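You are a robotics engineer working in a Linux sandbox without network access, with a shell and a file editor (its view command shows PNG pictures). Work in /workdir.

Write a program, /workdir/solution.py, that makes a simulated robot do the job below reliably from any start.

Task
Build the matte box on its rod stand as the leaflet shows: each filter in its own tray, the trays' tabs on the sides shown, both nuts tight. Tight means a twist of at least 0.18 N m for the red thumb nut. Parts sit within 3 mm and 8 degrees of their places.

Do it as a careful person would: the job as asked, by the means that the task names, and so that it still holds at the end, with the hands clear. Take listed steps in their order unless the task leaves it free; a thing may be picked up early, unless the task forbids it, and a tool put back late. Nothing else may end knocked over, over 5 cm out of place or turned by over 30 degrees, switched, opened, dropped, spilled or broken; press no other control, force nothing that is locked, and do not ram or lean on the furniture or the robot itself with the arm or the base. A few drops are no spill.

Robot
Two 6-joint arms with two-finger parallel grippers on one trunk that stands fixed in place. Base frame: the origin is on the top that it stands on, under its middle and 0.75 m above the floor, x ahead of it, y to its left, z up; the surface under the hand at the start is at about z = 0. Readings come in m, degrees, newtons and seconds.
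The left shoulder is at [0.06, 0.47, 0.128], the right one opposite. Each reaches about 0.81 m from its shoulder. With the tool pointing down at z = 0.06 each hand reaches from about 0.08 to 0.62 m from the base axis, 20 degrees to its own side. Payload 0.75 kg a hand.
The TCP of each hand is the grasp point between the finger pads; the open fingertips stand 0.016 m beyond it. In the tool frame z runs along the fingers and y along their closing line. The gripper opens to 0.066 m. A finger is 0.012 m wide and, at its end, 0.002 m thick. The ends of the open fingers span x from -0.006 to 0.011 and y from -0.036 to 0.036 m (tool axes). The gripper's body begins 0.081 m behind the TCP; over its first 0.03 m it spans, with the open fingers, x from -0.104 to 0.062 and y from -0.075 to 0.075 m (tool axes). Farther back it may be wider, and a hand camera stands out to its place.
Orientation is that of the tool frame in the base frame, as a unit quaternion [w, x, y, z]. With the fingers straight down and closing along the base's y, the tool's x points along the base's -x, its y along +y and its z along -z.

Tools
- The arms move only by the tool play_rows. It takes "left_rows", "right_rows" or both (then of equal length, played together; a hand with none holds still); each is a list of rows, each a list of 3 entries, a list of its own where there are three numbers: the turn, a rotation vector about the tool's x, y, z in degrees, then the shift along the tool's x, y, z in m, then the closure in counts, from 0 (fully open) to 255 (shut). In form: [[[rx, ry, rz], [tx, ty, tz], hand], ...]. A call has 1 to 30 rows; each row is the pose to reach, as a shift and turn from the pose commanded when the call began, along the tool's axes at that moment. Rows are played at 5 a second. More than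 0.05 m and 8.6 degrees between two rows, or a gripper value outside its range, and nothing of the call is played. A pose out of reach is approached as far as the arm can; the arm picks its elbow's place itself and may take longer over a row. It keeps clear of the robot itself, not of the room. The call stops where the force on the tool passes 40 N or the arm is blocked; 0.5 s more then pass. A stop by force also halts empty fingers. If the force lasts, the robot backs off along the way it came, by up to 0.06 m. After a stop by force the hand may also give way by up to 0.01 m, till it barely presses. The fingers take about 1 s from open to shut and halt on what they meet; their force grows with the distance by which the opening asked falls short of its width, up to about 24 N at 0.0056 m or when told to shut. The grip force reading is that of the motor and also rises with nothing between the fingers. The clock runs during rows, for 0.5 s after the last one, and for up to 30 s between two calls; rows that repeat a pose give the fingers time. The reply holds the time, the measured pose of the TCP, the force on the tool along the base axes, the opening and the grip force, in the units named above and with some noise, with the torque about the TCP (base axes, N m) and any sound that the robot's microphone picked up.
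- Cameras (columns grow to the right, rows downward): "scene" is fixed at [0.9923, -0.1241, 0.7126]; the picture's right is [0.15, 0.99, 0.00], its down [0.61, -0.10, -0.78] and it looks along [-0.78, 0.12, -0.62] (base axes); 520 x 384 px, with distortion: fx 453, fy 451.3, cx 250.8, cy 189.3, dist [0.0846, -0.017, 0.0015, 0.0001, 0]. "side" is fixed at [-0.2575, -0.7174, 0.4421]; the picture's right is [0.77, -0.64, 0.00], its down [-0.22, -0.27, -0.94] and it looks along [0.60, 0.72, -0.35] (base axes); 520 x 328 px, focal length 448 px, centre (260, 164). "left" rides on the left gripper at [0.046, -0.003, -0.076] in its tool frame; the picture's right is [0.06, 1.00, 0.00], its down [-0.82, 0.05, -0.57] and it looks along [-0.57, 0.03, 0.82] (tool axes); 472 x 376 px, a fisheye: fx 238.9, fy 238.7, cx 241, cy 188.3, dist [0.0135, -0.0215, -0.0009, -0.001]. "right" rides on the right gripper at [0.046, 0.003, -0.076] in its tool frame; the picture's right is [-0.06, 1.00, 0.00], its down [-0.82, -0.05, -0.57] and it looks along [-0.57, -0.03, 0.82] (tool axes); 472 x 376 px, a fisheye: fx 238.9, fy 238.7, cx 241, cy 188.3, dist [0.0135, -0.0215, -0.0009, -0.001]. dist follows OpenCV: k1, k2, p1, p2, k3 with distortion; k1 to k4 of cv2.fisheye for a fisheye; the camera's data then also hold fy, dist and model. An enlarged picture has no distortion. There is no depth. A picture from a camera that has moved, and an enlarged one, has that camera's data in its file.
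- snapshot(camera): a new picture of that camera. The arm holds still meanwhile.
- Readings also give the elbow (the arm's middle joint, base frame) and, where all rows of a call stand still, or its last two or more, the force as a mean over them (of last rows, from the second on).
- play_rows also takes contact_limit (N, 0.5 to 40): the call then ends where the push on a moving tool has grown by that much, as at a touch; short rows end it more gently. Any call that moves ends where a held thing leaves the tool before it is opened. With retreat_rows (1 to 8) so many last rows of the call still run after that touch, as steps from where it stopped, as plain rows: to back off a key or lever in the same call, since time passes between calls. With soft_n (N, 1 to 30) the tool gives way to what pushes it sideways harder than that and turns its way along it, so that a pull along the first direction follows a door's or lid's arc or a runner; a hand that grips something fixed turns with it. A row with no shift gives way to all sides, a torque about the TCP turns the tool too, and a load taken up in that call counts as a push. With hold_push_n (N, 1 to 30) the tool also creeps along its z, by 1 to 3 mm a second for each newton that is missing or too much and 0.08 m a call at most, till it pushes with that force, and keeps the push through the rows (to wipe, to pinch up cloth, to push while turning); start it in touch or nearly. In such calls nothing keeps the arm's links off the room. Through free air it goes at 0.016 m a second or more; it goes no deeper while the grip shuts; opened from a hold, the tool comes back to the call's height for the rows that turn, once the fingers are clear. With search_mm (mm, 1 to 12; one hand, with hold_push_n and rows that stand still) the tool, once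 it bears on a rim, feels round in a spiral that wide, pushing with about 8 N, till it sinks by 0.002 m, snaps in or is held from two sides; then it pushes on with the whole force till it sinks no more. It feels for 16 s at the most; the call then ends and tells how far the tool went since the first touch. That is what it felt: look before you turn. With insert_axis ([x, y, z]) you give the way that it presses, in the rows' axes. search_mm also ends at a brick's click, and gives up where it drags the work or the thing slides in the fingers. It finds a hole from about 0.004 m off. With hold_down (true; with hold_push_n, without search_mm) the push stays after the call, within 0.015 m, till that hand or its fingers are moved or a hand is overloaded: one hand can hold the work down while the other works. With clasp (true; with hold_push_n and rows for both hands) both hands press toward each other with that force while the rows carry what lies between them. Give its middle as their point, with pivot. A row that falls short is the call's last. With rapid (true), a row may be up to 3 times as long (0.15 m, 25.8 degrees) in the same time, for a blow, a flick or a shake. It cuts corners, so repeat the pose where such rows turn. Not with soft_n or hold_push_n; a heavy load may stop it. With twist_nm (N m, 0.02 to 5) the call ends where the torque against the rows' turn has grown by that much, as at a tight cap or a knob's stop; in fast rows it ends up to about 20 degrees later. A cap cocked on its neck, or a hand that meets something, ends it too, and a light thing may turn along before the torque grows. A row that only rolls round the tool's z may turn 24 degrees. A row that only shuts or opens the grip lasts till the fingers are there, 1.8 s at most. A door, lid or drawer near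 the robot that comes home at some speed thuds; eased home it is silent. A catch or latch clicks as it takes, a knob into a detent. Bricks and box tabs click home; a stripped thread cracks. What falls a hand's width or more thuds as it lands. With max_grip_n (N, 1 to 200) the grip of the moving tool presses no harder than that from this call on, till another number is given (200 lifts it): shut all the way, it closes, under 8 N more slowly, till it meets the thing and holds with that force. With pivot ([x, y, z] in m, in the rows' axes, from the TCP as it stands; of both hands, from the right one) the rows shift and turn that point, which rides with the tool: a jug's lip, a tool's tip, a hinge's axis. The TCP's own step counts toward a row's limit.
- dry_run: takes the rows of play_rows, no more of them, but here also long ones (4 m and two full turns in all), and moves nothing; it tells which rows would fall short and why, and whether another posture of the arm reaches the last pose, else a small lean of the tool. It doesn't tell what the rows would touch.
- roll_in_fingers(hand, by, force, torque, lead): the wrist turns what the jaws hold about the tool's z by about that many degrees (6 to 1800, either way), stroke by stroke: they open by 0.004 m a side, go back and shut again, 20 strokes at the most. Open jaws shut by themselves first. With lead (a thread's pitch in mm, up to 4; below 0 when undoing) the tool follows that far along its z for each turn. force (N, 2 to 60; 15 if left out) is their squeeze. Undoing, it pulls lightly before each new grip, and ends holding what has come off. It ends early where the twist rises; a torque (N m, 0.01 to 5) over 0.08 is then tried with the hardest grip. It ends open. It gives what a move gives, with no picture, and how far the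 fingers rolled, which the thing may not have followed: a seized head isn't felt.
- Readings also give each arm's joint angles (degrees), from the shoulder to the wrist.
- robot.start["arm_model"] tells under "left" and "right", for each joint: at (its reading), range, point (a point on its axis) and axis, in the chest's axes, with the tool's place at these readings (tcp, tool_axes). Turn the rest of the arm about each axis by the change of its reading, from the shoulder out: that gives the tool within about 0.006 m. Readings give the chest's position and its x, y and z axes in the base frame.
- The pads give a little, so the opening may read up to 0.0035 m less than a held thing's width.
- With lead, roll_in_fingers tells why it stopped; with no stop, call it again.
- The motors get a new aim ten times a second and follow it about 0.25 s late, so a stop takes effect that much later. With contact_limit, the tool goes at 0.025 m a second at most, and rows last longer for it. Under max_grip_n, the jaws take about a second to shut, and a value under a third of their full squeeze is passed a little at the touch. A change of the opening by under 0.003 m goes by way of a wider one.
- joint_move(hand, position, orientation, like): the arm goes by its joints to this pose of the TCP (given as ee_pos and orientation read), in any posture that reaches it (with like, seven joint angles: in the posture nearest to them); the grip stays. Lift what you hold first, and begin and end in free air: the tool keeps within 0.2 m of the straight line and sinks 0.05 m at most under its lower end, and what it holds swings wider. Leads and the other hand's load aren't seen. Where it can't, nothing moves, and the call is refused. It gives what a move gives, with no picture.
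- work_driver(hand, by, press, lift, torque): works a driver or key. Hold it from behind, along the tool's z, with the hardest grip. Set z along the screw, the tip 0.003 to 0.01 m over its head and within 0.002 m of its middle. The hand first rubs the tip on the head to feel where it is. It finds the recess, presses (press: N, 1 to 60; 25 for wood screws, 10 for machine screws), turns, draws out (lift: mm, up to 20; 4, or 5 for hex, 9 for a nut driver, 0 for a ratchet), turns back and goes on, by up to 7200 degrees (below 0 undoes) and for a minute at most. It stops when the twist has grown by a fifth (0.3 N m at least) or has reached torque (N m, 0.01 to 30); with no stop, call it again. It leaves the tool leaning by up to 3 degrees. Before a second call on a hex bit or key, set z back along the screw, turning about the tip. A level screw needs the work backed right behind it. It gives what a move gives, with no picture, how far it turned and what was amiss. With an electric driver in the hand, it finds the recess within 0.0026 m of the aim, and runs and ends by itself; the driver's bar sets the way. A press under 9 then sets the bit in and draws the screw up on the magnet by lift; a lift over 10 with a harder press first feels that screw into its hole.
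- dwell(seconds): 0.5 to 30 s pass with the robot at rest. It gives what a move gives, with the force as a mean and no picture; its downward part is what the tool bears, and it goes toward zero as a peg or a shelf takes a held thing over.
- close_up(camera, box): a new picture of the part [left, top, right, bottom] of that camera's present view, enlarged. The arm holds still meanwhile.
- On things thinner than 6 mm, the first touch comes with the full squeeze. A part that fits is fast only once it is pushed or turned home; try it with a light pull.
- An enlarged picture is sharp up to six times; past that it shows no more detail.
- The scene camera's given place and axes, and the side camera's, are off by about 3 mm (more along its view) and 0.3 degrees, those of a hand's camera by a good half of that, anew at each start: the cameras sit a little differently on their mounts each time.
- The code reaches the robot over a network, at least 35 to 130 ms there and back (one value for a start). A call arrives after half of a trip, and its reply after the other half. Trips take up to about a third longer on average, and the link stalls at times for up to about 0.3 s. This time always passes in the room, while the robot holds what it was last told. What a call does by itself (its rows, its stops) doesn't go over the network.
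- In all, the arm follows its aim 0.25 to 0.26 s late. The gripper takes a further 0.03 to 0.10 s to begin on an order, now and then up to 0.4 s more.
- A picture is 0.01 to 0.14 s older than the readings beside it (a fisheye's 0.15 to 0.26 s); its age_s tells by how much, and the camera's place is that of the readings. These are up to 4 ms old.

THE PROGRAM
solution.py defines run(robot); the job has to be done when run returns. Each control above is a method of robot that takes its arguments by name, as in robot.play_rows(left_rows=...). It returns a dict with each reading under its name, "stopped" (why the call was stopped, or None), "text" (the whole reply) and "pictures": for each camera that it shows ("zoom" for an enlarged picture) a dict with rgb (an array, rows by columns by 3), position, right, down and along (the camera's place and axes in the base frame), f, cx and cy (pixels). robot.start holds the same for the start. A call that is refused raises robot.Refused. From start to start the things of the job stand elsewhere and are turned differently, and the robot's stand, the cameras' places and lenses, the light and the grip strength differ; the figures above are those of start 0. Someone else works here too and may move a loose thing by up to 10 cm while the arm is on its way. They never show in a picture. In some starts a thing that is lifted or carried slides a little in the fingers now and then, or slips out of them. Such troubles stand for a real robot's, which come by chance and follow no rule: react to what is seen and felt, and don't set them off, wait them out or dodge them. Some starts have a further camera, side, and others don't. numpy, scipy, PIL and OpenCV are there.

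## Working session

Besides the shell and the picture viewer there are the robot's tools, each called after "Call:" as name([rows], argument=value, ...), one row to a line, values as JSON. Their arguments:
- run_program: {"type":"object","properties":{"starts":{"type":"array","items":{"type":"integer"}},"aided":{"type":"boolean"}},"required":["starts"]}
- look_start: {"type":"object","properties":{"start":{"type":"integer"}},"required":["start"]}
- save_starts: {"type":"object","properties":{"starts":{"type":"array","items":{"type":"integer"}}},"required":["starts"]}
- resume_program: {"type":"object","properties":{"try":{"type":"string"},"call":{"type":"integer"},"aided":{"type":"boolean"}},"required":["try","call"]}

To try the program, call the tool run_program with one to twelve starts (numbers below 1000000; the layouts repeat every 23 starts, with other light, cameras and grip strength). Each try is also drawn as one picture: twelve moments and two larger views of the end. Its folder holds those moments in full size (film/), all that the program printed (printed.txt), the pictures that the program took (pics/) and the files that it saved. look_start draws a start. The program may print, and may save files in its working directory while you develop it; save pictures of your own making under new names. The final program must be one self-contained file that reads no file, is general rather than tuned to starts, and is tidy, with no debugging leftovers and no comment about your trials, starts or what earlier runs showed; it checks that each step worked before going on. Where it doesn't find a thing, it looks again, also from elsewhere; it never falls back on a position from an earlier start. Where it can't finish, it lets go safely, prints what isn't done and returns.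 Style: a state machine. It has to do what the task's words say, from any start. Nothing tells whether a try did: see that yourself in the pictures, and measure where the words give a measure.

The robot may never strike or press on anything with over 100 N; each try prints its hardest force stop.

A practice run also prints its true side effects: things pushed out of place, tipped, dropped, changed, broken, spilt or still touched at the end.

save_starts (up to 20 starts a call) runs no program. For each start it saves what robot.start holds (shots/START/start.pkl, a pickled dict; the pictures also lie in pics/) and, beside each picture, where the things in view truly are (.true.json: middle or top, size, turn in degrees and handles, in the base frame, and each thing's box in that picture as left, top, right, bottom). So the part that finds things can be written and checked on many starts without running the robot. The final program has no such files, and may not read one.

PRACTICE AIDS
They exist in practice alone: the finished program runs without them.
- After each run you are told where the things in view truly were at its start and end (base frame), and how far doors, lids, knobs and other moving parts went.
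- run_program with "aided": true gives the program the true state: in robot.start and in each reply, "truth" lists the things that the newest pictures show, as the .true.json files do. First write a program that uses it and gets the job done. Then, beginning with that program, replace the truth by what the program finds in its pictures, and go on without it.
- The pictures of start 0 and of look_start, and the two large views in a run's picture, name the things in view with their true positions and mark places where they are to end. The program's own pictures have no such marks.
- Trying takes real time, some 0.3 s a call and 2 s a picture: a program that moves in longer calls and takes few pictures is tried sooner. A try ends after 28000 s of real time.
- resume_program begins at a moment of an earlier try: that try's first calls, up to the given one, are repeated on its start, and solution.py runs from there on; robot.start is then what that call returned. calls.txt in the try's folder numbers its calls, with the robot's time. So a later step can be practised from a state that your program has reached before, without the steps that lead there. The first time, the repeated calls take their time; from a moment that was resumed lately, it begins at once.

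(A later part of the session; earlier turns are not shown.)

```bash
cd /workdir && wc -l src/*.py dev/*.py && cat src/h_plan.py
```

```text
   109 src/a_geom.py
   159 src/b_solid.py
    62 src/c_models.py
   374 src/d_vision.py
    76 src/e_kin.py
   231 src/f_arm.py
   320 src/g_world.py
   289 src/gg_find.py
   441 src/h_plan.py
   358 src/i_skills.py
   205 src/j_builder.py
    13 dev/a_flex.py
    40 dev/a_flex2.py
    23 dev/a_fric.py
    36 dev/a_sag.py
    87 dev/b.py
    54 dev/base.py
    17 dev/c_board.py
    19 dev/c_flag.py
     7 dev/c_flag2.py
    19 dev/c_flag3.py
    29 dev/c_hous.py
    13 dev/c_stand.py
    48 dev/cal2.py
    64 dev/calib.py
    27 dev/fing.py
    37 dev/m1.py
    58 dev/models0.py
     9 dev/replay.py
   110 dev/run.py
     9 dev/sim.py
     3 dev/sub.py
    13 dev/t1.py
     4 dev/t2.py
    27 dev/t_board.py
    27 dev/t_find.py
    22 dev/t_jump.py
    25 dev/t_lost.py
    12 dev/t_moves.py
     9 dev/t_orient.py
    13 dev/t_peck.py
    13 dev/t_plan.py
    14 dev/t_plan2.py
    12 dev/t_scan.py
    10 dev/t_swing.py
    11 dev/t_tight.py
    20 dev/t_watch.py
    30 dev/v.py
  3608 total


# ---------------------------------------------------------------- grips, and choosing among them

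PINCH = np.array([4.2, 0.0, 13.0]) * MM
BACK_OFF = 0.04
LAST_WAY = 0.022
RISE = 0.035
AMPLE = 11.5
PITCH = 1.0 * MM


class Grip:
    """A way to hold a thing (mm, degrees). Leaning above zero puts the camera under the wrist."""

    def __init__(self, point, closing, leaning, thickness, opening, cost=0.0, toward=-UP):
        y = unit(closing)
        self.way = turn(y, -leaning)[:3, :3] @ toward
        R = np.c_[np.cross(y, self.way), y, self.way]
        self.T = pose(R, np.array(point) * MM - R @ PINCH)
        self.thickness, self.opening, self.leaning, self.cost = thickness * MM, opening * MM, leaning, cost
        self.release = self.thickness + 9 * MM

    def backed(self, distance=BACK_OFF):
        return shift(*-distance * self.way) @ self.T

    def solids(self, T, back=0.0):
        T = T @ self.backed(back)
        return [(FINGERS[s], T @ shift(0, s * self.opening / 2, 0)) for s in SIDES] + [(HAND, T)]


class Scoop(Grip):
    """A way to come to a grip on a filter that lies with its x up: one finger goes under it and tilts it by an angle."""

    def __init__(self, grip, degrees):
        self.way, self.opening, pinch = grip.way, OPEN, apply(grip.T, PINCH)
        hinge = pinch + self.way * ((FILTER.points - pinch) @ self.way).max()
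        self.tilt = pivoted(hinge, turn(np.cross((1, 0, 0), self.way), degrees))
        while FILTER.distance([pinch - 0.013 * self.way])[0] < 0:
            pinch = pinch - 0.5 * MM * self.way
        tips = apply(self.tilt @ grip.T, [(PINCH[0], s * OPEN / 2, FINGERS[s].high[2]) for s in SIDES])
        self.T = shift(-8 * MM) @ shift(*pinch - tips[tips[:, 0].argmin()]) @ self.tilt @ grip.T

    def backed(self, distance=BACK_OFF):
        return shift(0.6 * max(distance - LAST_WAY, 0)) @ super().backed(distance)


def both_ways(point, axis, leanings, thickness, opening, cost=0.0, best=0):
    return [Grip(point, s * np.eye(3)["xy".index(axis)], a, thickness, opening, cost + 0.08 * abs(a - best))
            for s in SIDES for a in leanings]


def clear_of(shape, grips):
    """Those grips at which the open hand gets to the shape without touching it."""
    alone = Obstacles([(shape, shift(0, 0, 1))])
    return [grip for grip in grips if all(alone.clearance(grip.solids(shift(0, 0, 1), back)) > 0 for back in (0, 0.01, 0.02))]


def nut_grips(leaning):
    point, cost = (0, 0, 8.5 if abs(leaning) < 120 else 5.5), min(0.08 * abs(leaning - 20), 5)
    return [Grip(point, turn("z", a)[:3, 0], leaning, 26, opening, cost + (opening < 40)) for a in range(0, 360, 15) for opening in (46, 35)]


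LEANINGS = (0, 12, -12, 24, -24, 36, -36, 48, -48)
GRIPS = {
    HOUSING: [Grip((11, s * 35, 88), (u, 0, 0), -s * u * a, 4.7, 34, 0.08 * a) for s in SIDES for u in SIDES for a in range(0, 49, 12)],
    TRAY: both_ways((0, 64.5, 115), "y", LEANINGS + (58, -58), 27, 46, best=-30),
    FILTER: both_ways((0, 0, 78), "x", LEANINGS, 4, 24),
    HOOD: both_ways((1.9, 0, 109.5), "y", LEANINGS, 44, 64) + both_ways((1.9, 0, 111.5), "x", LEANINGS, 19, 38, 1),
    FLAG: clear_of(FLAG, both_ways((-38, 0, 24), "y", LEANINGS, 40, 60) + both_ways((-38, 0, 29), "y", LEANINGS, 40, 60, 2)
                   + both_ways((-37, 0, 32), "x", LEANINGS, 16, 32, 4)),
}
NUT_GRIPS = [nut_grips(leaning) for leaning in (15, -15, 25, -25, 35, -35, 45, -45, 55, 0, 70, -70, 90, -90, 110, -110, 138, -138)]
CORNER_GRIPS = [Grip((0, s * 34, 76), (u, 0, 0), s * u * a, 4, 24, 0.02 * a)
                for s in SIDES for u in SIDES for a in (45, 60, 75, 88)]
SPARE_GRIPS = {
    HOUSING: [Grip((x, 0, 3), (0, 0, u), a, 6, 30, 0.03 * abs(a), (-np.sign(x), 0, 0))
              for x in (-28, 31) for u in SIDES for a in LEANINGS if x < 0 or abs(a) < 30]
             + [Grip((36, s * 56, 90), (0, u, 0), -u * a, 8.5, 32, 2) for s in SIDES for u in SIDES for a in (0, 15, 30, 45)],
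    TRAY: [Grip((-2.6 * np.sign(a), 64.5, 116), (0, u, 0), u * a, 27, 42) for u in SIDES for a in (38, -38, 48, -48, 58, -58, 70, -70, 90, -90)],
    FILTER: CORNER_GRIPS,
    HOOD: both_ways((1.9, 0, 112), "y", (60, -60, 75, -75, 90, -90), 44, 64, -3),
    FLAG: clear_of(FLAG, both_ways((-38, 0, 27), "y", [s * a for s in SIDES for a in range(60, 181, 12)], 40, 58, -4)),
}
SHOVES = [Grip((-62, 0, 4 + 0.09 * abs(a)), (0, s, 0), s * a, 0, 42, 0.05 * abs(a)) for s in SIDES for a in (0, 10, -10, -20, -30)]


class Stop:
    """A pose at which an arm takes a thing up or lets it go, and how far it rises straight from there."""

    def __init__(self, world, arm, thing, T, rise=RISE, letting_go=False, scoop=0):
        self.arm, self.thing, self.T, self.rise, self.letting_go, self.scoop = arm, thing, T, rise, letting_go, scoop
        self.obstacles, self.eases, self.rooms = world.obstacles(arm, [thing], alone=True), {}, {}

    def way_to(self, grip):
        return Scoop(grip, self.scoop) if self.scoop else grip

    def postures(self, grip):
        way = self.way_to(grip)
        shut = way.tilt @ grip.T if self.scoop else grip.T
        poses = [self.T @ way.T, self.T @ way.backed(), shift(0, 0, self.rise) @ self.T @ shut]
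        return [self.arm.posture_for(T, exact=False) for T in poses]

    def ease(self, grip):
        if grip not in self.eases:
            postures = self.postures(grip)
            ease = min(self.arm.kin.ease(q) for q in postures)
            self.eases[grip] = ease if ease < 0 or np.ptp(postures, axis=0).max() < 60 * DEG else -90.0
            for distance, angle in (gap(T, self.T @ grip.T) for arm, T in self.thing.misses if arm is self.arm):
                self.eases[grip] = min(self.eases[grip], 15) * (0.6 if distance < 0.02 and angle < 35 else 1)
        return self.eases[grip]

    def room(self, grip):
        if grip not in self.rooms:
            width = grip.release if self.letting_go else self.way_to(grip).opening
            parts = [self.arm.parts(q, width) for q in self.postures(grip)]
            self.rooms[grip] = min(min(self.obstacles.clearance(solids[:2], 0.006), self.obstacles.clearance(solids[2:4], 0.012) - 0.004)
                                   for solids in parts)
        return self.rooms[grip]


def best_grip(grips, stops, beat=-np.inf):
    """The merit of the grip that suits all these stops best, and that grip; None if none has more merit than asked."""
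    hopes = []
    for grip in grips:
        ease = 15.0
        for stop in stops:
            ease = min(ease, stop.ease(grip)) if ease > 2 else ease
        if ease > 2:
            hopes.append((ease - grip.cost, grip))
    best = None
    for hope, grip in sorted(hopes, key=lambda item: -item[0]):
        if hope <= beat:
            break
        room = 0.008
        for stop in stops:
            room = min(room, stop.room(grip)) if room > 0.5 * MM else room
        merit = hope - 1.5 * max(0.0, 4 - room / MM)
        if room > 0.5 * MM and merit > beat:
            best, beat = grip, merit
    return beat, best


class Leg:
    """One carry: the stop that it starts from, the grip, and the pose to which the thing goes."""

    def __init__(self, merit=-np.inf, start=None, grip=None, goal=None, kind=None, then=None):
        self.merit, self.start, self.grip, self.goal, self.kind, self.then = merit, start, grip, goal, kind, then
        self.arm, self.thing = (start.arm, start.thing) if start else (None, None)


def best_of(legs):
    return max(legs, key=lambda leg: leg.merit, default=Leg())


class Seat:
    """Where a part belongs on its host (mm): its place there, the height at which it meets its guides, the points of
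    it that meet them first, the play there, the side to come from, and the height at which it is let go."""

    def __init__(self, thing, host, place, entry, mates, play, aside=(0, 0), drop=0, degrees=0):
        self.thing, self.host, self.local = thing, host, shift(*np.array(place) * MM) @ turn("z", degrees)
        self.entry, self.mates, self.play, self.aside, self.drop = (np.array(v) * MM for v in (entry, mates, play, aside, drop))
        self.loose = 6 * MM * (thing.shape is NUT)

    def above(self, height, beside=(0, 0)):
        return self.host.T @ shift(*beside, height) @ self.local

    @property
    def T(self):
        return self.above(0.0)

    def turn_to(self, T):
        """Takes the heading of this pose, for a part that may sit either way round."""
        if self.thing.shape in (NUT, FILTER):
            degrees = heading(inv(self.T) @ T)
            self.local = self.local @ turn("z", degrees if self.thing.shape is NUT else 180 * round(degrees / 180))

    def offset(self, height=0.0, beside=(0, 0)):
        """How far the mating points are from where they should be at this height, along the part's axes."""
        return apply(inv(self.above(height, beside)) @ self.thing.T, self.mates) - self.mates

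    @property
    def height(self):
        return self.offset()[:, 2].max()

    @property
    def engaged(self):
        """Whether the part is in its guides."""
        return (np.abs(self.offset()[:, :2]) < self.play + 2 * MM).all() and self.height < self.entry - 1.5 * MM


class Swing:
    """The longest free stroke, clockwise from one heading to another, that an arm with this lean can give a nut."""

    def __init__(self, world, seat, arm, leaning):
        self.seat, self.arm, self.height = seat, arm, 0.0
        self.grip, self.first, self.last = Grip((0, 0, 9), (1, 0, 0), leaning, 26, 35), 0, 0
        obstacles, postures = world.obstacles(arm, [seat.thing], alone=True), []
        for degrees in range(0, 360, 5):
            q = arm.posture_for(self.tool(degrees), exact=False)
            parts = arm.parts(q, self.grip.opening) if arm.kin.ease(q) > 3 else None
            free = parts and obstacles.clearance(parts[:2], 0.003) > 0.002 and obstacles.clearance(parts[2:4], 0.006) > 0.005
            postures.append(q if free else None)
        run = 0
        for k in range(144):
            q, before = postures[k % 72], postures[(k - 1) % 72]
            run = run + 5 if q is not None and before is not None and np.abs(q - before).max() < 14 * DEG else 0
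            if run > self.first - self.last:
                self.first, self.last = 5 * k, 5 * k - run
        self.height, self.span = max(seat.height, 0.0), self.first - self.last
        self.at = self.middle = (self.first + self.last) / 2

    def tool(self, degrees):
        return self.seat.above(self.height) @ turn("z", degrees) @ self.grip.T

    def arc(self, a, b, step=7.5):
        headings = np.linspace(a, b, 2 + int(0.999 * abs(b - a) / step))[1:]
        return [self.arm.posture_for(self.tool(degrees)) for degrees in headings]


class Planner(Finder):
    def carry(self, thing, start, end, kind):
        """The best leg between two stops. A nut may arrive turned any way."""
        if thing.shape is not NUT:
            toppled = max(lean(start.T), lean(end.T)) > 40
            merit, grip = best_grip(GRIPS[thing.shape] + SPARE_GRIPS[thing.shape] * toppled, [start, end])
            return Leg(merit, start, grip, end.T, kind)
        best = Leg()
        for grips in NUT_GRIPS:
            firsts, seconds = ([grip for grip in grips if (stop.T @ grip.T)[2, 2] < -0.5] for stop in (start, end))
            merit, first = best_grip(firsts, [start], best.merit) if seconds else (0, None)
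            other, second = best_grip(seconds, [end], best.merit) if first else (0, None)
            if second:
                best = Leg(min(merit, other), start, first, end.T @ second.T @ inv(first.T), kind)
            if best.merit > AMPLE:
                break
        return best

    def free_places(self, thing, postures, most):
        """Poses on the board between the two arms at which a thing may be put down in these postures."""
        obstacles, poses = self.obstacles(self.left, [thing, self.board], alone=True), []
        shoulders = np.array([T[:2, 3] for _, T in self.trunk[:2]])
        places = sorted(product(np.arange(-0.238, 0.03, 0.02), np.arange(-0.22, 0.23, 0.02)),
                        key=lambda place: np.linalg.norm(shoulders - place, axis=1).max())
        for R in postures:
            chosen, level = [], lying(thing.shape, R, 0, 0)
            for T in (shift(*place) @ level for place in places):
                if (len(chosen) < most and all(gap(T, other)[0] > 0.07 for other in chosen)
                        and (ground(apply(T, thing.shape.points), -0.005) == 0).all()
                        and obstacles.clearance([(thing.shape, T)], 0.02, -1) > (0.019 if thing.shape is NUT else 0.011)):
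                    chosen.append(T)
            poses += chosen
        return poses

    def rests(self, thing):
        """Poses in which a thing may be put down the right way up."""
        if thing in self.racks:
            return [self.racks[thing].T @ turn("z", a) for a in (0, 180)]
        if thing.shape is NUT:
            return self.free_places(thing, [np.eye(4)], 8)
        poses = [self.stand.T @ shift(0.024, 0, 0.04) @ turn("z", a) for a in (90, -90) if thing is self.housing]
        return poses + self.free_places(thing, [turn("z", a) @ resting(thing.shape)[0] for a in range(0, 360, 45)], 3)

    def side_rests(self, thing):
        """Poses in which a thing may be laid on its side, to be taken up again from another."""
        sides = [turn("y", 90)] if thing.shape is NUT else [R for R in resting(thing.shape) if 80 < lean(R) < 125]
        return [] if thing.shape is FILTER else self.free_places(thing, [turn("z", a) @ R for R in sides for a in range(0, 360, 45)], 2)

    def stops(self, thing, T, rise=RISE):
        return [Stop(self, arm, thing, T, rise) for arm in self.arms]

    def starts(self, thing, T, rise=RISE):
        """The stops at which a thing may be taken up. A fallen filter may be taken by any edge, and be scooped."""
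        if thing.shape is not FILTER or lean(T) < 5:
            return self.stops(thing, T, rise)
        poses = [T @ turn("z", 180 * (T[2, 0] < 0)) @ pivoted(FILTER.middle, turn("x", a)) for a in range(0, 360, 90)]
        return [Stop(self, arm, thing, T, scoop=angle) for angle in (0, 16, 30) for T in poses for arm in self.arms]

    def link(self, thing, starts, ends, kind):
        """The best leg from one of these stops to one of those. A filter may change hands on the way."""
        best = best_of(self.carry(thing, a, b, kind) for a, b in product(starts, ends) if a.arm is b.arm)
        if best.merit < 5 and thing.shape is FILTER:
            detour = best_of(self.by_way_of_hands(thing, a, b, kind) for a, b in product(starts, ends) if a.arm is not b.arm)
            best = detour if detour.merit > best.merit + 4 else best
        return best

    def by_way_of_rests(self, thing, starts, ends):
        """The first of the fewest and easiest legs that lead to these ends by way of rests."""
        waiting, goals, best = [self.stops(thing, T) for T in self.rests(thing)], [(np.inf, ends)], Leg()
        for depth in range(3):
            reached = []
            for stops in waiting:
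                worth = max(min(bound, self.link(thing, stops, goal, "rest").merit + 1) for bound, goal in goals)
                reached.append((worth, stops))
                if worth - 4 * depth > best.merit:
                    leg = self.link(thing, starts, stops, "rest")
                    leg.merit = min(leg.merit, worth) - 4 * depth
                    best = best_of([best, leg])
                if best.merit > AMPLE - 8 * depth:
                    return best
            if best.merit > 3:
                break
            goals = sorted(reached, key=lambda item: -item[0])[:6]
            waiting = [stops for worth, stops in reached if worth < 7]
            waiting += [self.stops(thing, T) for T in self.side_rests(thing)] if depth == 0 else []
            if not waiting or not goals:
                break
        return best

    def shove(self, thing, a, b):
        """The best leg that pushes a lying filter from one place to another with the fingertips."""
        frame = shift(*a) @ turn("z", np.arctan2(*(b - a)[::-1]) / DEG)
        frame = shift(0, 0, ground(apply(frame, (-0.06, 0, 0)))) @ frame
        poses = [frame @ shift(way) for way in np.linspace(0, np.linalg.norm(b - a) + 5 * MM, 4)]
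        legs = []
        for arm in self.arms:
            stops = [Stop(self, arm, thing, T) for T in poses]
            merit, grip = best_grip(SHOVES, stops)
            legs.append(Leg(merit, stops[0], grip, poses[-1], "shove"))
        return best_of(legs)

    def by_way_of_edge(self, thing):
        """A leg that shoves a lying filter toward where it juts out over the board's edge, and can be scooped."""
        R = swing_onto(thing.T[:3, 0] * np.sign(thing.T[2, 0]), UP) @ pose(thing.T[:3, :3])
        origin, axes, flat = thing.middle[:2], 0.01 * R[:2, 1:3], lying(FILTER, R, 0, 0)
        obstacles = self.obstacles(self.left, [thing, self.board], alone=True)

        def place(cell):
            return origin + axes @ (cell.real, cell.imag)

        @cache
        def margins(cell):
            inside = (BOARD.high[:2] - np.abs(place(cell))).min()
            return np.array([inside - 0.014, obstacles.clearance([(FILTER, shift(*place(cell)) @ flat)], 0.004, -1) - 0.003])

        steps = [complex(*step) for step in product((-1, 0, 1), repeat=2) if any(step)]
        paths, seen, tried = [(step, [0]) for step in steps if self.shove(thing, origin, place(2 * step)).grip], {0}, []
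        for _ in range(3):
            longer = []
            for step, path in paths:
                cell = path[-1] + step
                while (margins(cell) >= np.minimum(0, margins(0) + 0.2 * MM * abs(cell) - MM)).all():
                    longer += [path + [cell]] * (cell not in seen)
                    seen.add(cell)
                    cell += step
            for path in sorted(longer, key=lambda path: np.abs(np.diff(path)).sum()):
                end = path[-1]
                if 0 <= margins(end)[0] < 0.014 and margins(end)[1] >= 0 and all(abs(end - other) > 4 for other in tried):
                    tried.append(end)
                    starts = self.starts(thing, shift(*place(end)) @ flat)[-8:]
                    if max(best_grip(GRIPS[FILTER] + CORNER_GRIPS, [start])[0] for start in starts) > 6:
                        leg = self.shove(thing, origin, place(path[1] * min(1, 15 / abs(path[1]))))
                        if leg.grip:
                            return leg
            paths = list(product(steps, longer))
        return Leg()

    def meeting(self, thing, giver, grip, taker, other):
        """The best pose in the air at which one hand can take a thing from the other, and its merit."""
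        best = (-np.inf, None)
        for x, y, z, degrees in product((-0.2, -0.12), (0.0, 0.07, 0.14), (0.17,), range(0, 360, 30)):
            T = shift(x, y, z) @ turn("z", degrees)
            postures = [(arm, arm.posture_for(T @ g.T @ shift(0, 0, -back), exact=False))
                        for arm, g in ((giver, grip), (taker, other)) for back in (0, BACK_OFF)]
            ease = min(arm.kin.ease(q) for arm, q in postures)
            if ease > max(best[0], 2):
                solids = [arm.parts(q, 0.03)[:4] for arm, q in postures[::2]]
                if (self.obstacles(giver, [thing], alone=True).clearance(solids[0] + solids[1]) > 0.02
                        and Obstacles(solids[0]).clearance(solids[1][3:]) > 0.025):
                    best = (ease, T)
        return best

    def by_way_of_hands(self, thing, start, end, kind):
        """A leg that ends in the other hand. A filter may arrive either way round."""
        best = Leg()
        for degrees in (0, 180) if best_grip(CORNER_GRIPS, [start])[1] else ():
            goal = Stop(self, end.arm, thing, end.T @ turn("z", degrees), end.rise, True)
            for grip, other in product(CORNER_GRIPS, GRIPS[FILTER]):
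                merit = min(best_grip([grip], [start])[0], best_grip([other], [goal])[0] + 2)
                if merit > best.merit and all(Obstacles(grip.solids(shift(0, 0, 1), a)).clearance(other.solids(shift(0, 0, 1), b)) > 0.01
                                              for a, b in ((0, 0), (0, BACK_OFF), (BACK_OFF, 0))):
                    ease, T = self.meeting(thing, start.arm, grip, end.arm, other)
                    best = best_of([best, Leg(min(merit, ease), start, grip, T, "pass", Leg(0, goal, other, goal.T, kind))])
        return best

    def ends(self, seat, thing):
        return [Stop(self, arm, thing, seat.above(seat.drop), seat.entry + 0.022 - seat.drop, True) for arm in self.arms]

    def pair_off(self, one, other):
        """Gives each stud the nut that is easiest to bring to it."""
        merits = []
        for _ in range(2):
            legs = [self.plan(seat) for seat in (one, other)]
            merits.append(min(leg.merit - 5 * (leg.kind != "fit") for leg in legs))
            if merits[-1] > 5 or merits[-1] > merits[0]:
                return
            one.thing, other.thing = other.thing, one.thing

    def out_of_the_way(self, seat, studs):
        """A leg that moves a nut which the mounted housing would put out of reach, or None."""
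        starts = {stud.thing: self.stops(stud.thing, stud.thing.T) for stud in studs}
        self.everything.append(Thing("housing", HOUSING, seat.T))
        legs = []
        for nut, stops in starts.items():
            later = (self.carry(nut, Stop(self, end.arm, nut, nut.T), end, "fit") for stud in studs for end in self.ends(stud, nut))
            if not any(leg.merit > 3 for leg in later):
                legs.append(self.by_way_of_rests(nut, stops, self.ends(studs[0], nut)))
        self.everything.pop()
        return best_of(legs) if best_of(legs).merit > 3 else None

    def best_swing(self, seat):
        swings = [Swing(self, seat, arm, s * leaning) for arm in self.arms for s in SIDES for leaning in (14, 20, 27, 35)]
        return max(swings, key=lambda swing: swing.span - 0.3 * abs(swing.grip.leaning))

    def plan(self, seat):
        """The next leg on a part's way to its seat."""
        thing = seat.thing
        rise = seat.entry + 0.015 - seat.offset()[:, 2].min() if seat.engaged else RISE
        starts, ends = self.starts(thing, thing.T, rise), self.ends(seat, thing)
        best = self.link(thing, starts, ends, "fit")
        if best.merit < 5:
            detour = self.by_way_of_rests(thing, starts, ends)
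            best = detour if detour.merit > best.merit + 4 else best
        if best.merit < 1 and thing.shape is FILTER and lean(thing.T) > 5:
            best = best_of([self.by_way_of_edge(thing), best])
        return best


def seats_of(kit):
    """The steps of the leaflet, in its order."""
    def ends(x, y):
        return [(x, -y, 0), (x, y, 0)]

    return [Seat(kit.housing, kit.stand, (-18, 0, 40), 20.5, ends(-32, 28), (0.7, 0.7)),
            *(Seat(nut, kit.stand, (-50.6, y, 46), 14.5, [(0, 0, 0)], (1.0, 1.0), drop=7) for nut, y in zip(kit.nuts, (28, -28))),
            Seat(kit.blue, kit.housing, (19, 0, 6), 100, ends(0, 56), (0.7, 1.0)),
            Seat(kit.grey, kit.blue, (0, 0, 5.4), 100.6, ends(0, 50), (0.7, 1.0), (0, -14), drop=24),
            Seat(kit.yellow, kit.housing, (32.9, 0, 6), 100, ends(0, 56), (0.7, 1.0), (10, 0), degrees=180),
            Seat(kit.orange, kit.yellow, (0, 0, 5.4), 100.6, ends(0, 50), (0.7, 1.0), (-6, -14), drop=24),
            Seat(kit.hood, kit.housing, (73.95, 0, 6), 100, ends(-30.15, 56), (0.8, 1.0), (10, 0)),
            Seat(kit.flag, kit.hood, (39.8, 0, 105), 17, ends(-37, 16), (0.7, 0.6))]
```

```bash
cd /workdir && cat src/i_skills.py
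```

```text
# ---------------------------------------------------------------- skills: taking, carrying, fitting and screwing

HELD = ((4, 0.7, 4), (2, 6, 2))
LOOSE = ((6, 6, 1), (1.5, 1.5, 4))
RACKED = ((1.2, 1.2, 0.5), (1.5, 1.5, 1))
GUIDED = ((0.5, 0.6, 4), (0.4, 0.5, 0.4))
SEATED = ((0.5, 0.6, 0.15), (0.1, 0.2, 0.6))
STANDING = ((0.4, 0.4, 0.02), (0.01, 0.01, 0.25))
PECKS = np.array([(0, 0), (1, 0), (-1, 0), (0, -1), (0, 1), (1, -1), (-1, 1), (-1, -1), (1, 1)])
LIGHT_GRIP = 22.5 * MM
TWIST = 0.19
WRENCH = 40


class Setback(Exception):
    """A step did not work out."""


def require(condition, what):
    if not condition:
        raise Setback(what)


class Hands(Planner):
    def go(self, arm, goal):
        arrived = self.visit(arm, goal)
        self.check_hold(arm)
        require(arrived, f"the {arm.name} arm found no way")

    def holds(self, arm, grip):
        return max(grip.thickness - 4 * MM, 1.8 * MM) < arm.width < grip.thickness + 4 * MM

    def check_hold(self, arm):
        thing = self.held(arm)
        if thing is not None and not self.holds(arm, thing.grip):
            thing.lose()
            raise Setback(f"the {thing.name} slipped out of the fingers")

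    def tool_for(self, thing, T):
        return T @ inv(thing.link.T)

    # ---- measuring

    def measure(self, arms, thing, spread, spots=None, host=None, guesses=()):
        """Fits the hands, a thing and what it goes on to wide pictures and to close-ups; tells whether it was seen."""
        wide, link = [self.orient(arm) for arm in arms], thing.link
        things = list(dict.fromkeys([thing, self.stand, self.housing, host] if host else [thing]))
        if thing.holder:
            about = inv(link.T) @ shift(*PINCH)
            nudges = [turn("y", a) for a in (4, -4, 9, -9)] + [shift(x * MM, 0, z * MM) for x, z in ((0, 5), (5, 0), (-5, 0))]
        else:
            about = pose(link.T[:3, :3].T, thing.shape.middle)
            nudges = [shift(*way) for way in around((0, 0, 0), 1.2 * MM * np.array(spread[0])) if np.abs(way).max() > 3 * MM]
        link.trust(spread, about)
        for under in things[1:]:
            under.link.trust(STANDING if under is self.stand else SEATED, pose(None, under.shape.middle))
        for picture in wide:
            picture.bodies = self.bodies(things)
        starts = [link.T, *guesses] + [link.T @ about @ nudge @ inv(about) for nudge in nudges]
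        coarse = best_fit(wide, link, starts, (6, 4, 2.5, 1.5), 5, enough=0.75)
        note("coarse", coarse, link)
        close = []
        for picture in wide:
            regions = [apply(thing.T, thing.shape.points)] if spots is None else [
                around(spot, 0.018) for spot in apply(thing.T, spots) if not picture.hidden(around(spot, 6 * MM)).all()]
            close += [self.close_up(picture.arm, region, things) for region in regions]
        pictures = wide + [picture for picture in close if picture is not None]
        moved = np.abs(apply(link.T, thing.shape.points) - apply(link.expected, thing.shape.points)).max() > 2 * MM
        fit = best_fit(pictures, link, [link.T, link.expected][:1 + moved], (8, 5, 3, 1.5, 1), 7)
        seen = fit.merit(link, 1.5) > 0.5
        note("measure", thing, fit, pictures, host)
        if seen:
            self.learn(fit)
        else:
            for free in fit.columns:
                free.T = free.expected
        for free in things:
            free.link.trust(None)
        return seen

    # ---- taking and leaving

    def reach(self, arm, T, back):
        """Comes straight to a pose from a short way off, with a correction on the way."""
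        before = shift(*back) @ T
        require(self.slide(arm, before, rest=False), "the hand was stopped on its way in")
        error = pose_error(arm.T, before)
        self.correct(arm, 0.8 * error)
        self.slide(arm, T, step=0.005)
        note("reach", error / UNITS, pose_error(arm.T, T) / UNITS)
        if gap(arm.T, T)[0] > 2.5 * MM and self.held(arm) is None:
            self.correct(arm, 0.6 * pose_error(arm.T, T))
            self.slide(arm, before, rest=False)
            self.slide(arm, T, step=0.005)
            note("reach again", pose_error(arm.T, T) / UNITS)
        return gap(arm.T, T)[0] < 4 * MM

    def approach(self, arm, thing, grip):
        """Brings the open hand in front of a thing and measures it from there; tells whether it was seen."""
        start = arm.posture_for(thing.T @ grip.T @ shift(0, 0, -BACK_OFF), exact=False)
        require(start is not None, f"the {thing.name} is out of reach")
        roomy = self.obstacles(arm, alone=thing.holder is None).clearance(arm.parts(start, OPEN)[:2]) > 8 * MM
        self.grip(arm, OPEN if roomy else grip.opening)
        self.go(arm, start)
        if thing.holder:
            self.check_hold(thing.holder)
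            return self.measure([arm, thing.holder], thing, HELD)
        return self.measure([arm], thing, RACKED if thing.firm else LOOSE)

    def close_on(self, arm, thing, grip):
        """Moves in on a thing that has just been measured, and shuts the fingers on it."""
        self.grip(arm, grip.opening)
        T = thing.T @ grip.T
        self.slide(arm, T @ shift(0, 0, -BACK_OFF))
        if self.reach(arm, T, -0.022 * T[:3, 2]):
            self.grip(arm, 0.0)
            note("gripped", arm.width / MM, arm.squeeze, pose_error(arm.T, T) / UNITS)
            if self.holds(arm, grip):
                thing.put(thing.T, arm)
                thing.link.T[1, 3] -= (thing.link.T @ grip.T)[1, 3]
                thing.grip, thing.firm = grip, False
                return
        thing.misses.append((arm, T))
        self.withdraw(arm, grip.opening)
        raise Setback(f"the fingers missed the {thing.name}")

    def lift(self, arm, height):
        self.slide(arm, shift(0, 0, height) @ arm.T)
        self.check_hold(arm)

    def withdraw(self, arm, width):
        """Opens the fingers and draws the hand back along them."""
        thing = self.held(arm)
        if thing is not None:
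            thing.put(thing.T)
        self.grip(arm, width)
        self.slide(arm, arm.T @ shift(0, 0, -BACK_OFF))

    def set_down(self, thing, T):
        arm = thing.holder
        self.go(arm, arm.posture_for(self.tool_for(thing, shift(0, 0, 0.03) @ T), exact=False))
        self.measure([arm], thing, HELD)
        self.reach(arm, self.tool_for(thing, shift(0, 0, -MM) @ T), 0.012 * UP)
        self.check_hold(arm)
        self.withdraw(arm, thing.grip.opening)
        thing.put(T)

    def put_aside(self, thing):
        """Stands a held thing back in its rack, or else on a free place."""
        arm, rack = thing.holder, self.racks.get(thing)
        for degrees in (0, 180) if rack else ():
            seat = Seat(thing, rack, (0, 0, 0), 20, [(0, -50, 0), (0, 50, 0)], (0.7, 1.0), degrees=degrees)
            if best_grip([thing.grip], [Stop(self, arm, thing, seat.T, letting_go=True)])[1]:
                self.fit_in(seat)
                return thing.put(seat.T)
        for T in self.rests(thing):
            if best_grip([thing.grip], [Stop(self, arm, thing, T)])[1]:
                return self.set_down(thing, T)
        raise Setback(f"there is no place to put the {thing.name} down")

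    def let_down(self, thing):
        """Lowers a held thing as far as there is room under it, and lets it go."""
        arm, obstacles = thing.holder, self.obstacles(thing.holder)
        T = arm.T
        while (q := arm.posture_for(shift(0, 0, -3 * MM) @ T)) is not None and obstacles.clearance(self.moving(arm, q)) > 0:
            T = shift(0, 0, -3 * MM) @ T
        self.slide(arm, T)
        self.withdraw(arm, thing.grip.opening)

    def hand_over(self, thing, T, taker, grip):
        giver, opening = thing.holder, thing.grip.opening
        self.go(giver, giver.posture_for(self.tool_for(thing, T), exact=False))
        require(self.approach(taker, thing, grip), f"the {thing.name} wasn't seen in the hand")
        self.close_on(taker, thing, grip)
        self.withdraw(giver, opening)
        self.check_hold(taker)

    # ---- fitting a part into its seat

    def lookout(self, seat, arm):
        """A posture from which this arm's camera sees the part in the other hand meet its guides, or None."""
        thing, worker = seat.thing, seat.thing.holder
        spots = apply(seat.above(seat.entry), seat.mates)
        seen = np.vstack([around(spot + 4 * MM * UP, 7 * MM) for spot in spots])
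        low = worker.posture_for(self.tool_for(thing, seat.above(seat.drop)), exact=False)
        side = np.sign(arm.kin.shoulder[1])
        wishes = [(-side * azimuth, dip, distance, 0) for distance in (0.17, 0.2, 0.24, 0.29, 0.35)
                  for azimuth, dip in ((55, 45), (70, 45), (40, 45), (55, 30), (85, 45), (70, 30), (40, 30), (90, 30), (110, 35))]
        return self.view_posture(arm, spots.mean(0), wishes, seen, avoid=[] if low is None else self.moving(worker, low))

    def watch(self, seat, arm):
        goal = self.lookout(seat, arm)
        if goal is not None:
            self.grip(arm, OPEN)
        return goal is not None and self.travel(arm, goal)

    def posture_over(self, seat, height, beside=(0, 0)):
        """The posture that holds the part so far (mm) above the mouth of its guides."""
        T = seat.above(seat.entry + height * MM, beside)
        q = seat.thing.holder.posture_for(self.tool_for(seat.thing, T))
        require(q is not None, f"the {seat.thing.name}'s place is out of reach")
        return q

    def hover(self, seat, beside, tries):
        """Comes down to just over the guides, always the same way, till the readings show the part in line."""
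        thing, arm = seat.thing, seat.thing.holder
        for attempt in range(tries):
            line = [self.posture_over(seat, height, beside) for height in (13, 10, 7, 5, 3)]
            way, inward = line[-1] - line[0], line[0] - self.posture_over(seat, 13, beside + seat.aside + MM)
            slack = np.sign(np.where(np.abs(way) > 0.08 * DEG, way, inward)) * np.maximum(0.5 * DEG - np.abs(way), 0)
            self.follow(arm, [line[0] - slack] * 2 + line, exact=True)
            self.check_hold(arm)
            offset = seat.offset(seat.entry + 3 * MM, beside)
            note("hover", offset.ravel() / MM)
            require(offset[:, 2].mean() < 6 * MM, f"the {thing.name} met something on its way down")
            if (np.abs(offset) < np.r_[0.7 * seat.play, 1.3 * MM]).all():
                return
            if attempt < max(tries - 1, 1):
                self.correct(arm, 0.7 * pose_error(arm.T, arm.pose_at(line[-1])))

    def peck(self, seat, beside):
        """Goes on down into the guides' mouth; tells whether the readings show that the part went in."""
        arm = seat.thing.holder
        line = [self.posture_over(seat, height, beside) for height in (3, 2, 1, 0, -1.5, -3, -5)]
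        self.follow(arm, line, exact=True, rest=False, onward=True)
        self.check_hold(arm)
        note("pecked", beside / MM, seat.offset(seat.entry).ravel() / MM)
        return seat.height < seat.entry - 2.2 * MM

    def rub(self, seat, beside, press, radius):
        """Rubs the part lightly on the mouth of its guides in a spiral (mm); tells whether the readings show that it went in."""
        arm, height = seat.thing.holder, (seat.height - seat.entry) / MM - press
        middle = beside - 0.5 * (seat.local[:3, :3] @ seat.offset(seat.entry, beside).mean(0))[:2]
        radii = np.r_[np.linspace(0.3, 1, 23), 0.7, 0.4] * radius * MM
        line = [self.posture_over(seat, height, middle + r * turn("z", 50 * k)[:2, 0]) for k, r in enumerate(radii)]
        line += [self.posture_over(seat, lower, beside) for lower in (height - 1, -5, -5.5)]
        self.follow(arm, line, exact=True, rest=False, onward=True)
        self.check_hold(arm)
        note("rubbed", press, radius, seat.offset(seat.entry).ravel() / MM)
        return seat.height < seat.entry - 2.2 * MM

    def lower(self, seat):
        """Runs the part down its guides in short steps; tells whether it got far enough to be let go."""
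        thing, arm = seat.thing, seat.thing.holder
        top, bottom = seat.height, seat.drop - 2 * MM * (seat.drop == 0)
        for height in np.linspace(top, bottom, 2 + int(abs(top - bottom) / 0.02))[1:]:
            self.slide(arm, self.tool_for(thing, seat.above(height)), step=0.005, rest=False)
            self.check_hold(arm)
            note("lowered", height / MM, seat.offset(height).ravel() / MM, self.reply[arm.name + "_ft_force"])
            if seat.height > height + 5 * MM:
                break
        return seat.height < seat.drop + max(5 * MM, 0.2 * seat.entry)

    def fit_in(self, seat):
        """Lines the held part up over its guides, lowers it into them and lets it go; gives the arms that see it."""
        thing, arm = seat.thing, seat.thing.holder
        self.go(arm, self.posture_over(seat, 22, seat.aside))
        eyes = [arm] + [self.other(arm)] * self.watch(seat, self.other(arm))

        def look():
            seen = self.measure(eyes, thing, HELD, None if thing.shape is NUT else seat.mates, seat.host)
            require(seen, f"the {thing.name} wasn't seen in the hand")

        look()
        for beside in PECKS * (seat.play + 0.9 * MM):
            self.hover(seat, beside, 1)
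            look()
            self.hover(seat, beside, 3)
            if self.peck(seat, beside) or self.rub(seat, beside, 2, 3) or self.rub(seat, beside, 3.5, 4):
                look()
                if seat.engaged and self.lower(seat):
                    self.slide(arm, arm.T)
                    self.withdraw(arm, thing.grip.release)
                    return eyes
            self.lift(arm, 6 * MM - seat.offset(seat.entry)[:, 2].min())
        raise Setback(f"the {thing.name} didn't enter its guides")

    def push_home(self, seat, arm, grip):
        """Presses a part that sits too high down its guides with the shut fingertips."""
        thing = seat.thing
        point = apply(grip.T, PINCH)
        while thing.shape.distance([point])[0] < 0:
            point = point + 0.5 * MM * UP
        tips = shift(*point) @ pose(grip.T[:3, :3]) @ shift(-PINCH[0], 0, -FINGERS[1].high[2])
        self.grip(arm, 2.5 * MM)
        self.go(arm, arm.posture_for(shift(0, 0, 0.03) @ thing.T @ tips))
        self.reach(arm, shift(0, 0, -3 * MM) @ seat.T @ tips, (seat.height + 0.012) * UP)
        self.slide(arm, shift(0, 0, 0.03) @ arm.T)
        self.grip(arm, grip.opening)

    # ---- screwing a nut down

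    def gauge(self, swing):
        """Measures how high the nut sits, and how the housing lies under it."""
        nut = swing.seat.thing
        nut.put(swing.seat.above(swing.height), self.stand)
        require(self.measure([swing.arm], nut, GUIDED, host=self.stand), f"the {nut.name} wasn't seen on its stud")
        swing.height = max(swing.seat.height, 0.0)
        note("nut height", swing.seat.height / MM, self.housing)

    def enclose(self, swing):
        """Brings the open fingers round the nut."""
        T, swing.at = swing.tool(swing.middle), swing.middle
        self.slide(swing.arm, T @ shift(0, 0, -BACK_OFF))
        require(self.reach(swing.arm, T, -0.022 * T[:3, 2]), "the fingers didn't get round the nut")

    def wind_back(self, swing, span):
        """Turns the open hand to where a stroke of this span begins; gives the headings of its two ends."""
        first = swing.middle + span / 2
        if first != swing.at:
            require(self.follow(swing.arm, swing.arc(swing.at, first), onward=True), "the hand was stopped at the nut")
            swing.at = first
        return first, first - span

    def stroke(self, swing, width, span):
        """Shuts the fingers to this width, turns the nut, lets it go and comes back."""
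        arm, (first, last) = swing.arm, self.wind_back(swing, span)
        there, back = (self.aims_along(arm, swing.arc(a, b), True) for a, b in ((first, last), (last, first)))
        counts = [closure(width)] * (len(there) + 2) + [closure(swing.grip.opening)] * (len(back) + 1)
        require(self.play(arm, [arm.aim] + there + there[-1:] * 2 + back, counts), "turning the nut was stopped")
        swing.height = max(swing.height - span / 360 * PITCH, 0.0)
        error = pose_error(arm.T, swing.tool(first))
        note("stroke", swing.height / MM, error / UNITS, self.reply["time"])
        self.correct(arm, 0.3 * error)

    def run_down(self, swing):
        """Turns the nut with a light grip till it is about down, with a look half way."""
        for height in (3.2 * MM, 0.6 * MM):
            if swing.height > height + 0.7 * MM:
                while swing.height > height:
                    self.stroke(swing, LIGHT_GRIP, swing.span)
                self.gauge(swing)

    def withstands(self, swing, span):
        """Turns the nut with the hardest grip and leaves it; tells whether the wrist felt the twist that is asked."""
        arm, ends = swing.arm, self.wind_back(swing, span)
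        self.grip(arm, 0.0)
        self.follow(arm, swing.arc(*ends, 3), onward=True, rest=False, twist_nm=TWIST)
        felt = "torque" in (self.reply["stopped"] or "")
        note("proof", felt, self.reply["stopped"])
        self.withdraw(arm, swing.grip.opening)
        self.anchor(arm)
        return felt

    def tighten(self, swing):
        """Turns the nut on till the hardest grip slips round it; tells whether it has withstood the twist that is asked."""
        span, proofs = min(swing.span, WRENCH), 0
        for attempt in range(6):
            if attempt:
                self.enclose(swing)
            for _ in range(4):
                self.stroke(swing, 0.0, span)
            proofs += self.withstands(swing, span)
            if proofs == 2:
                break
        return proofs > 0
```

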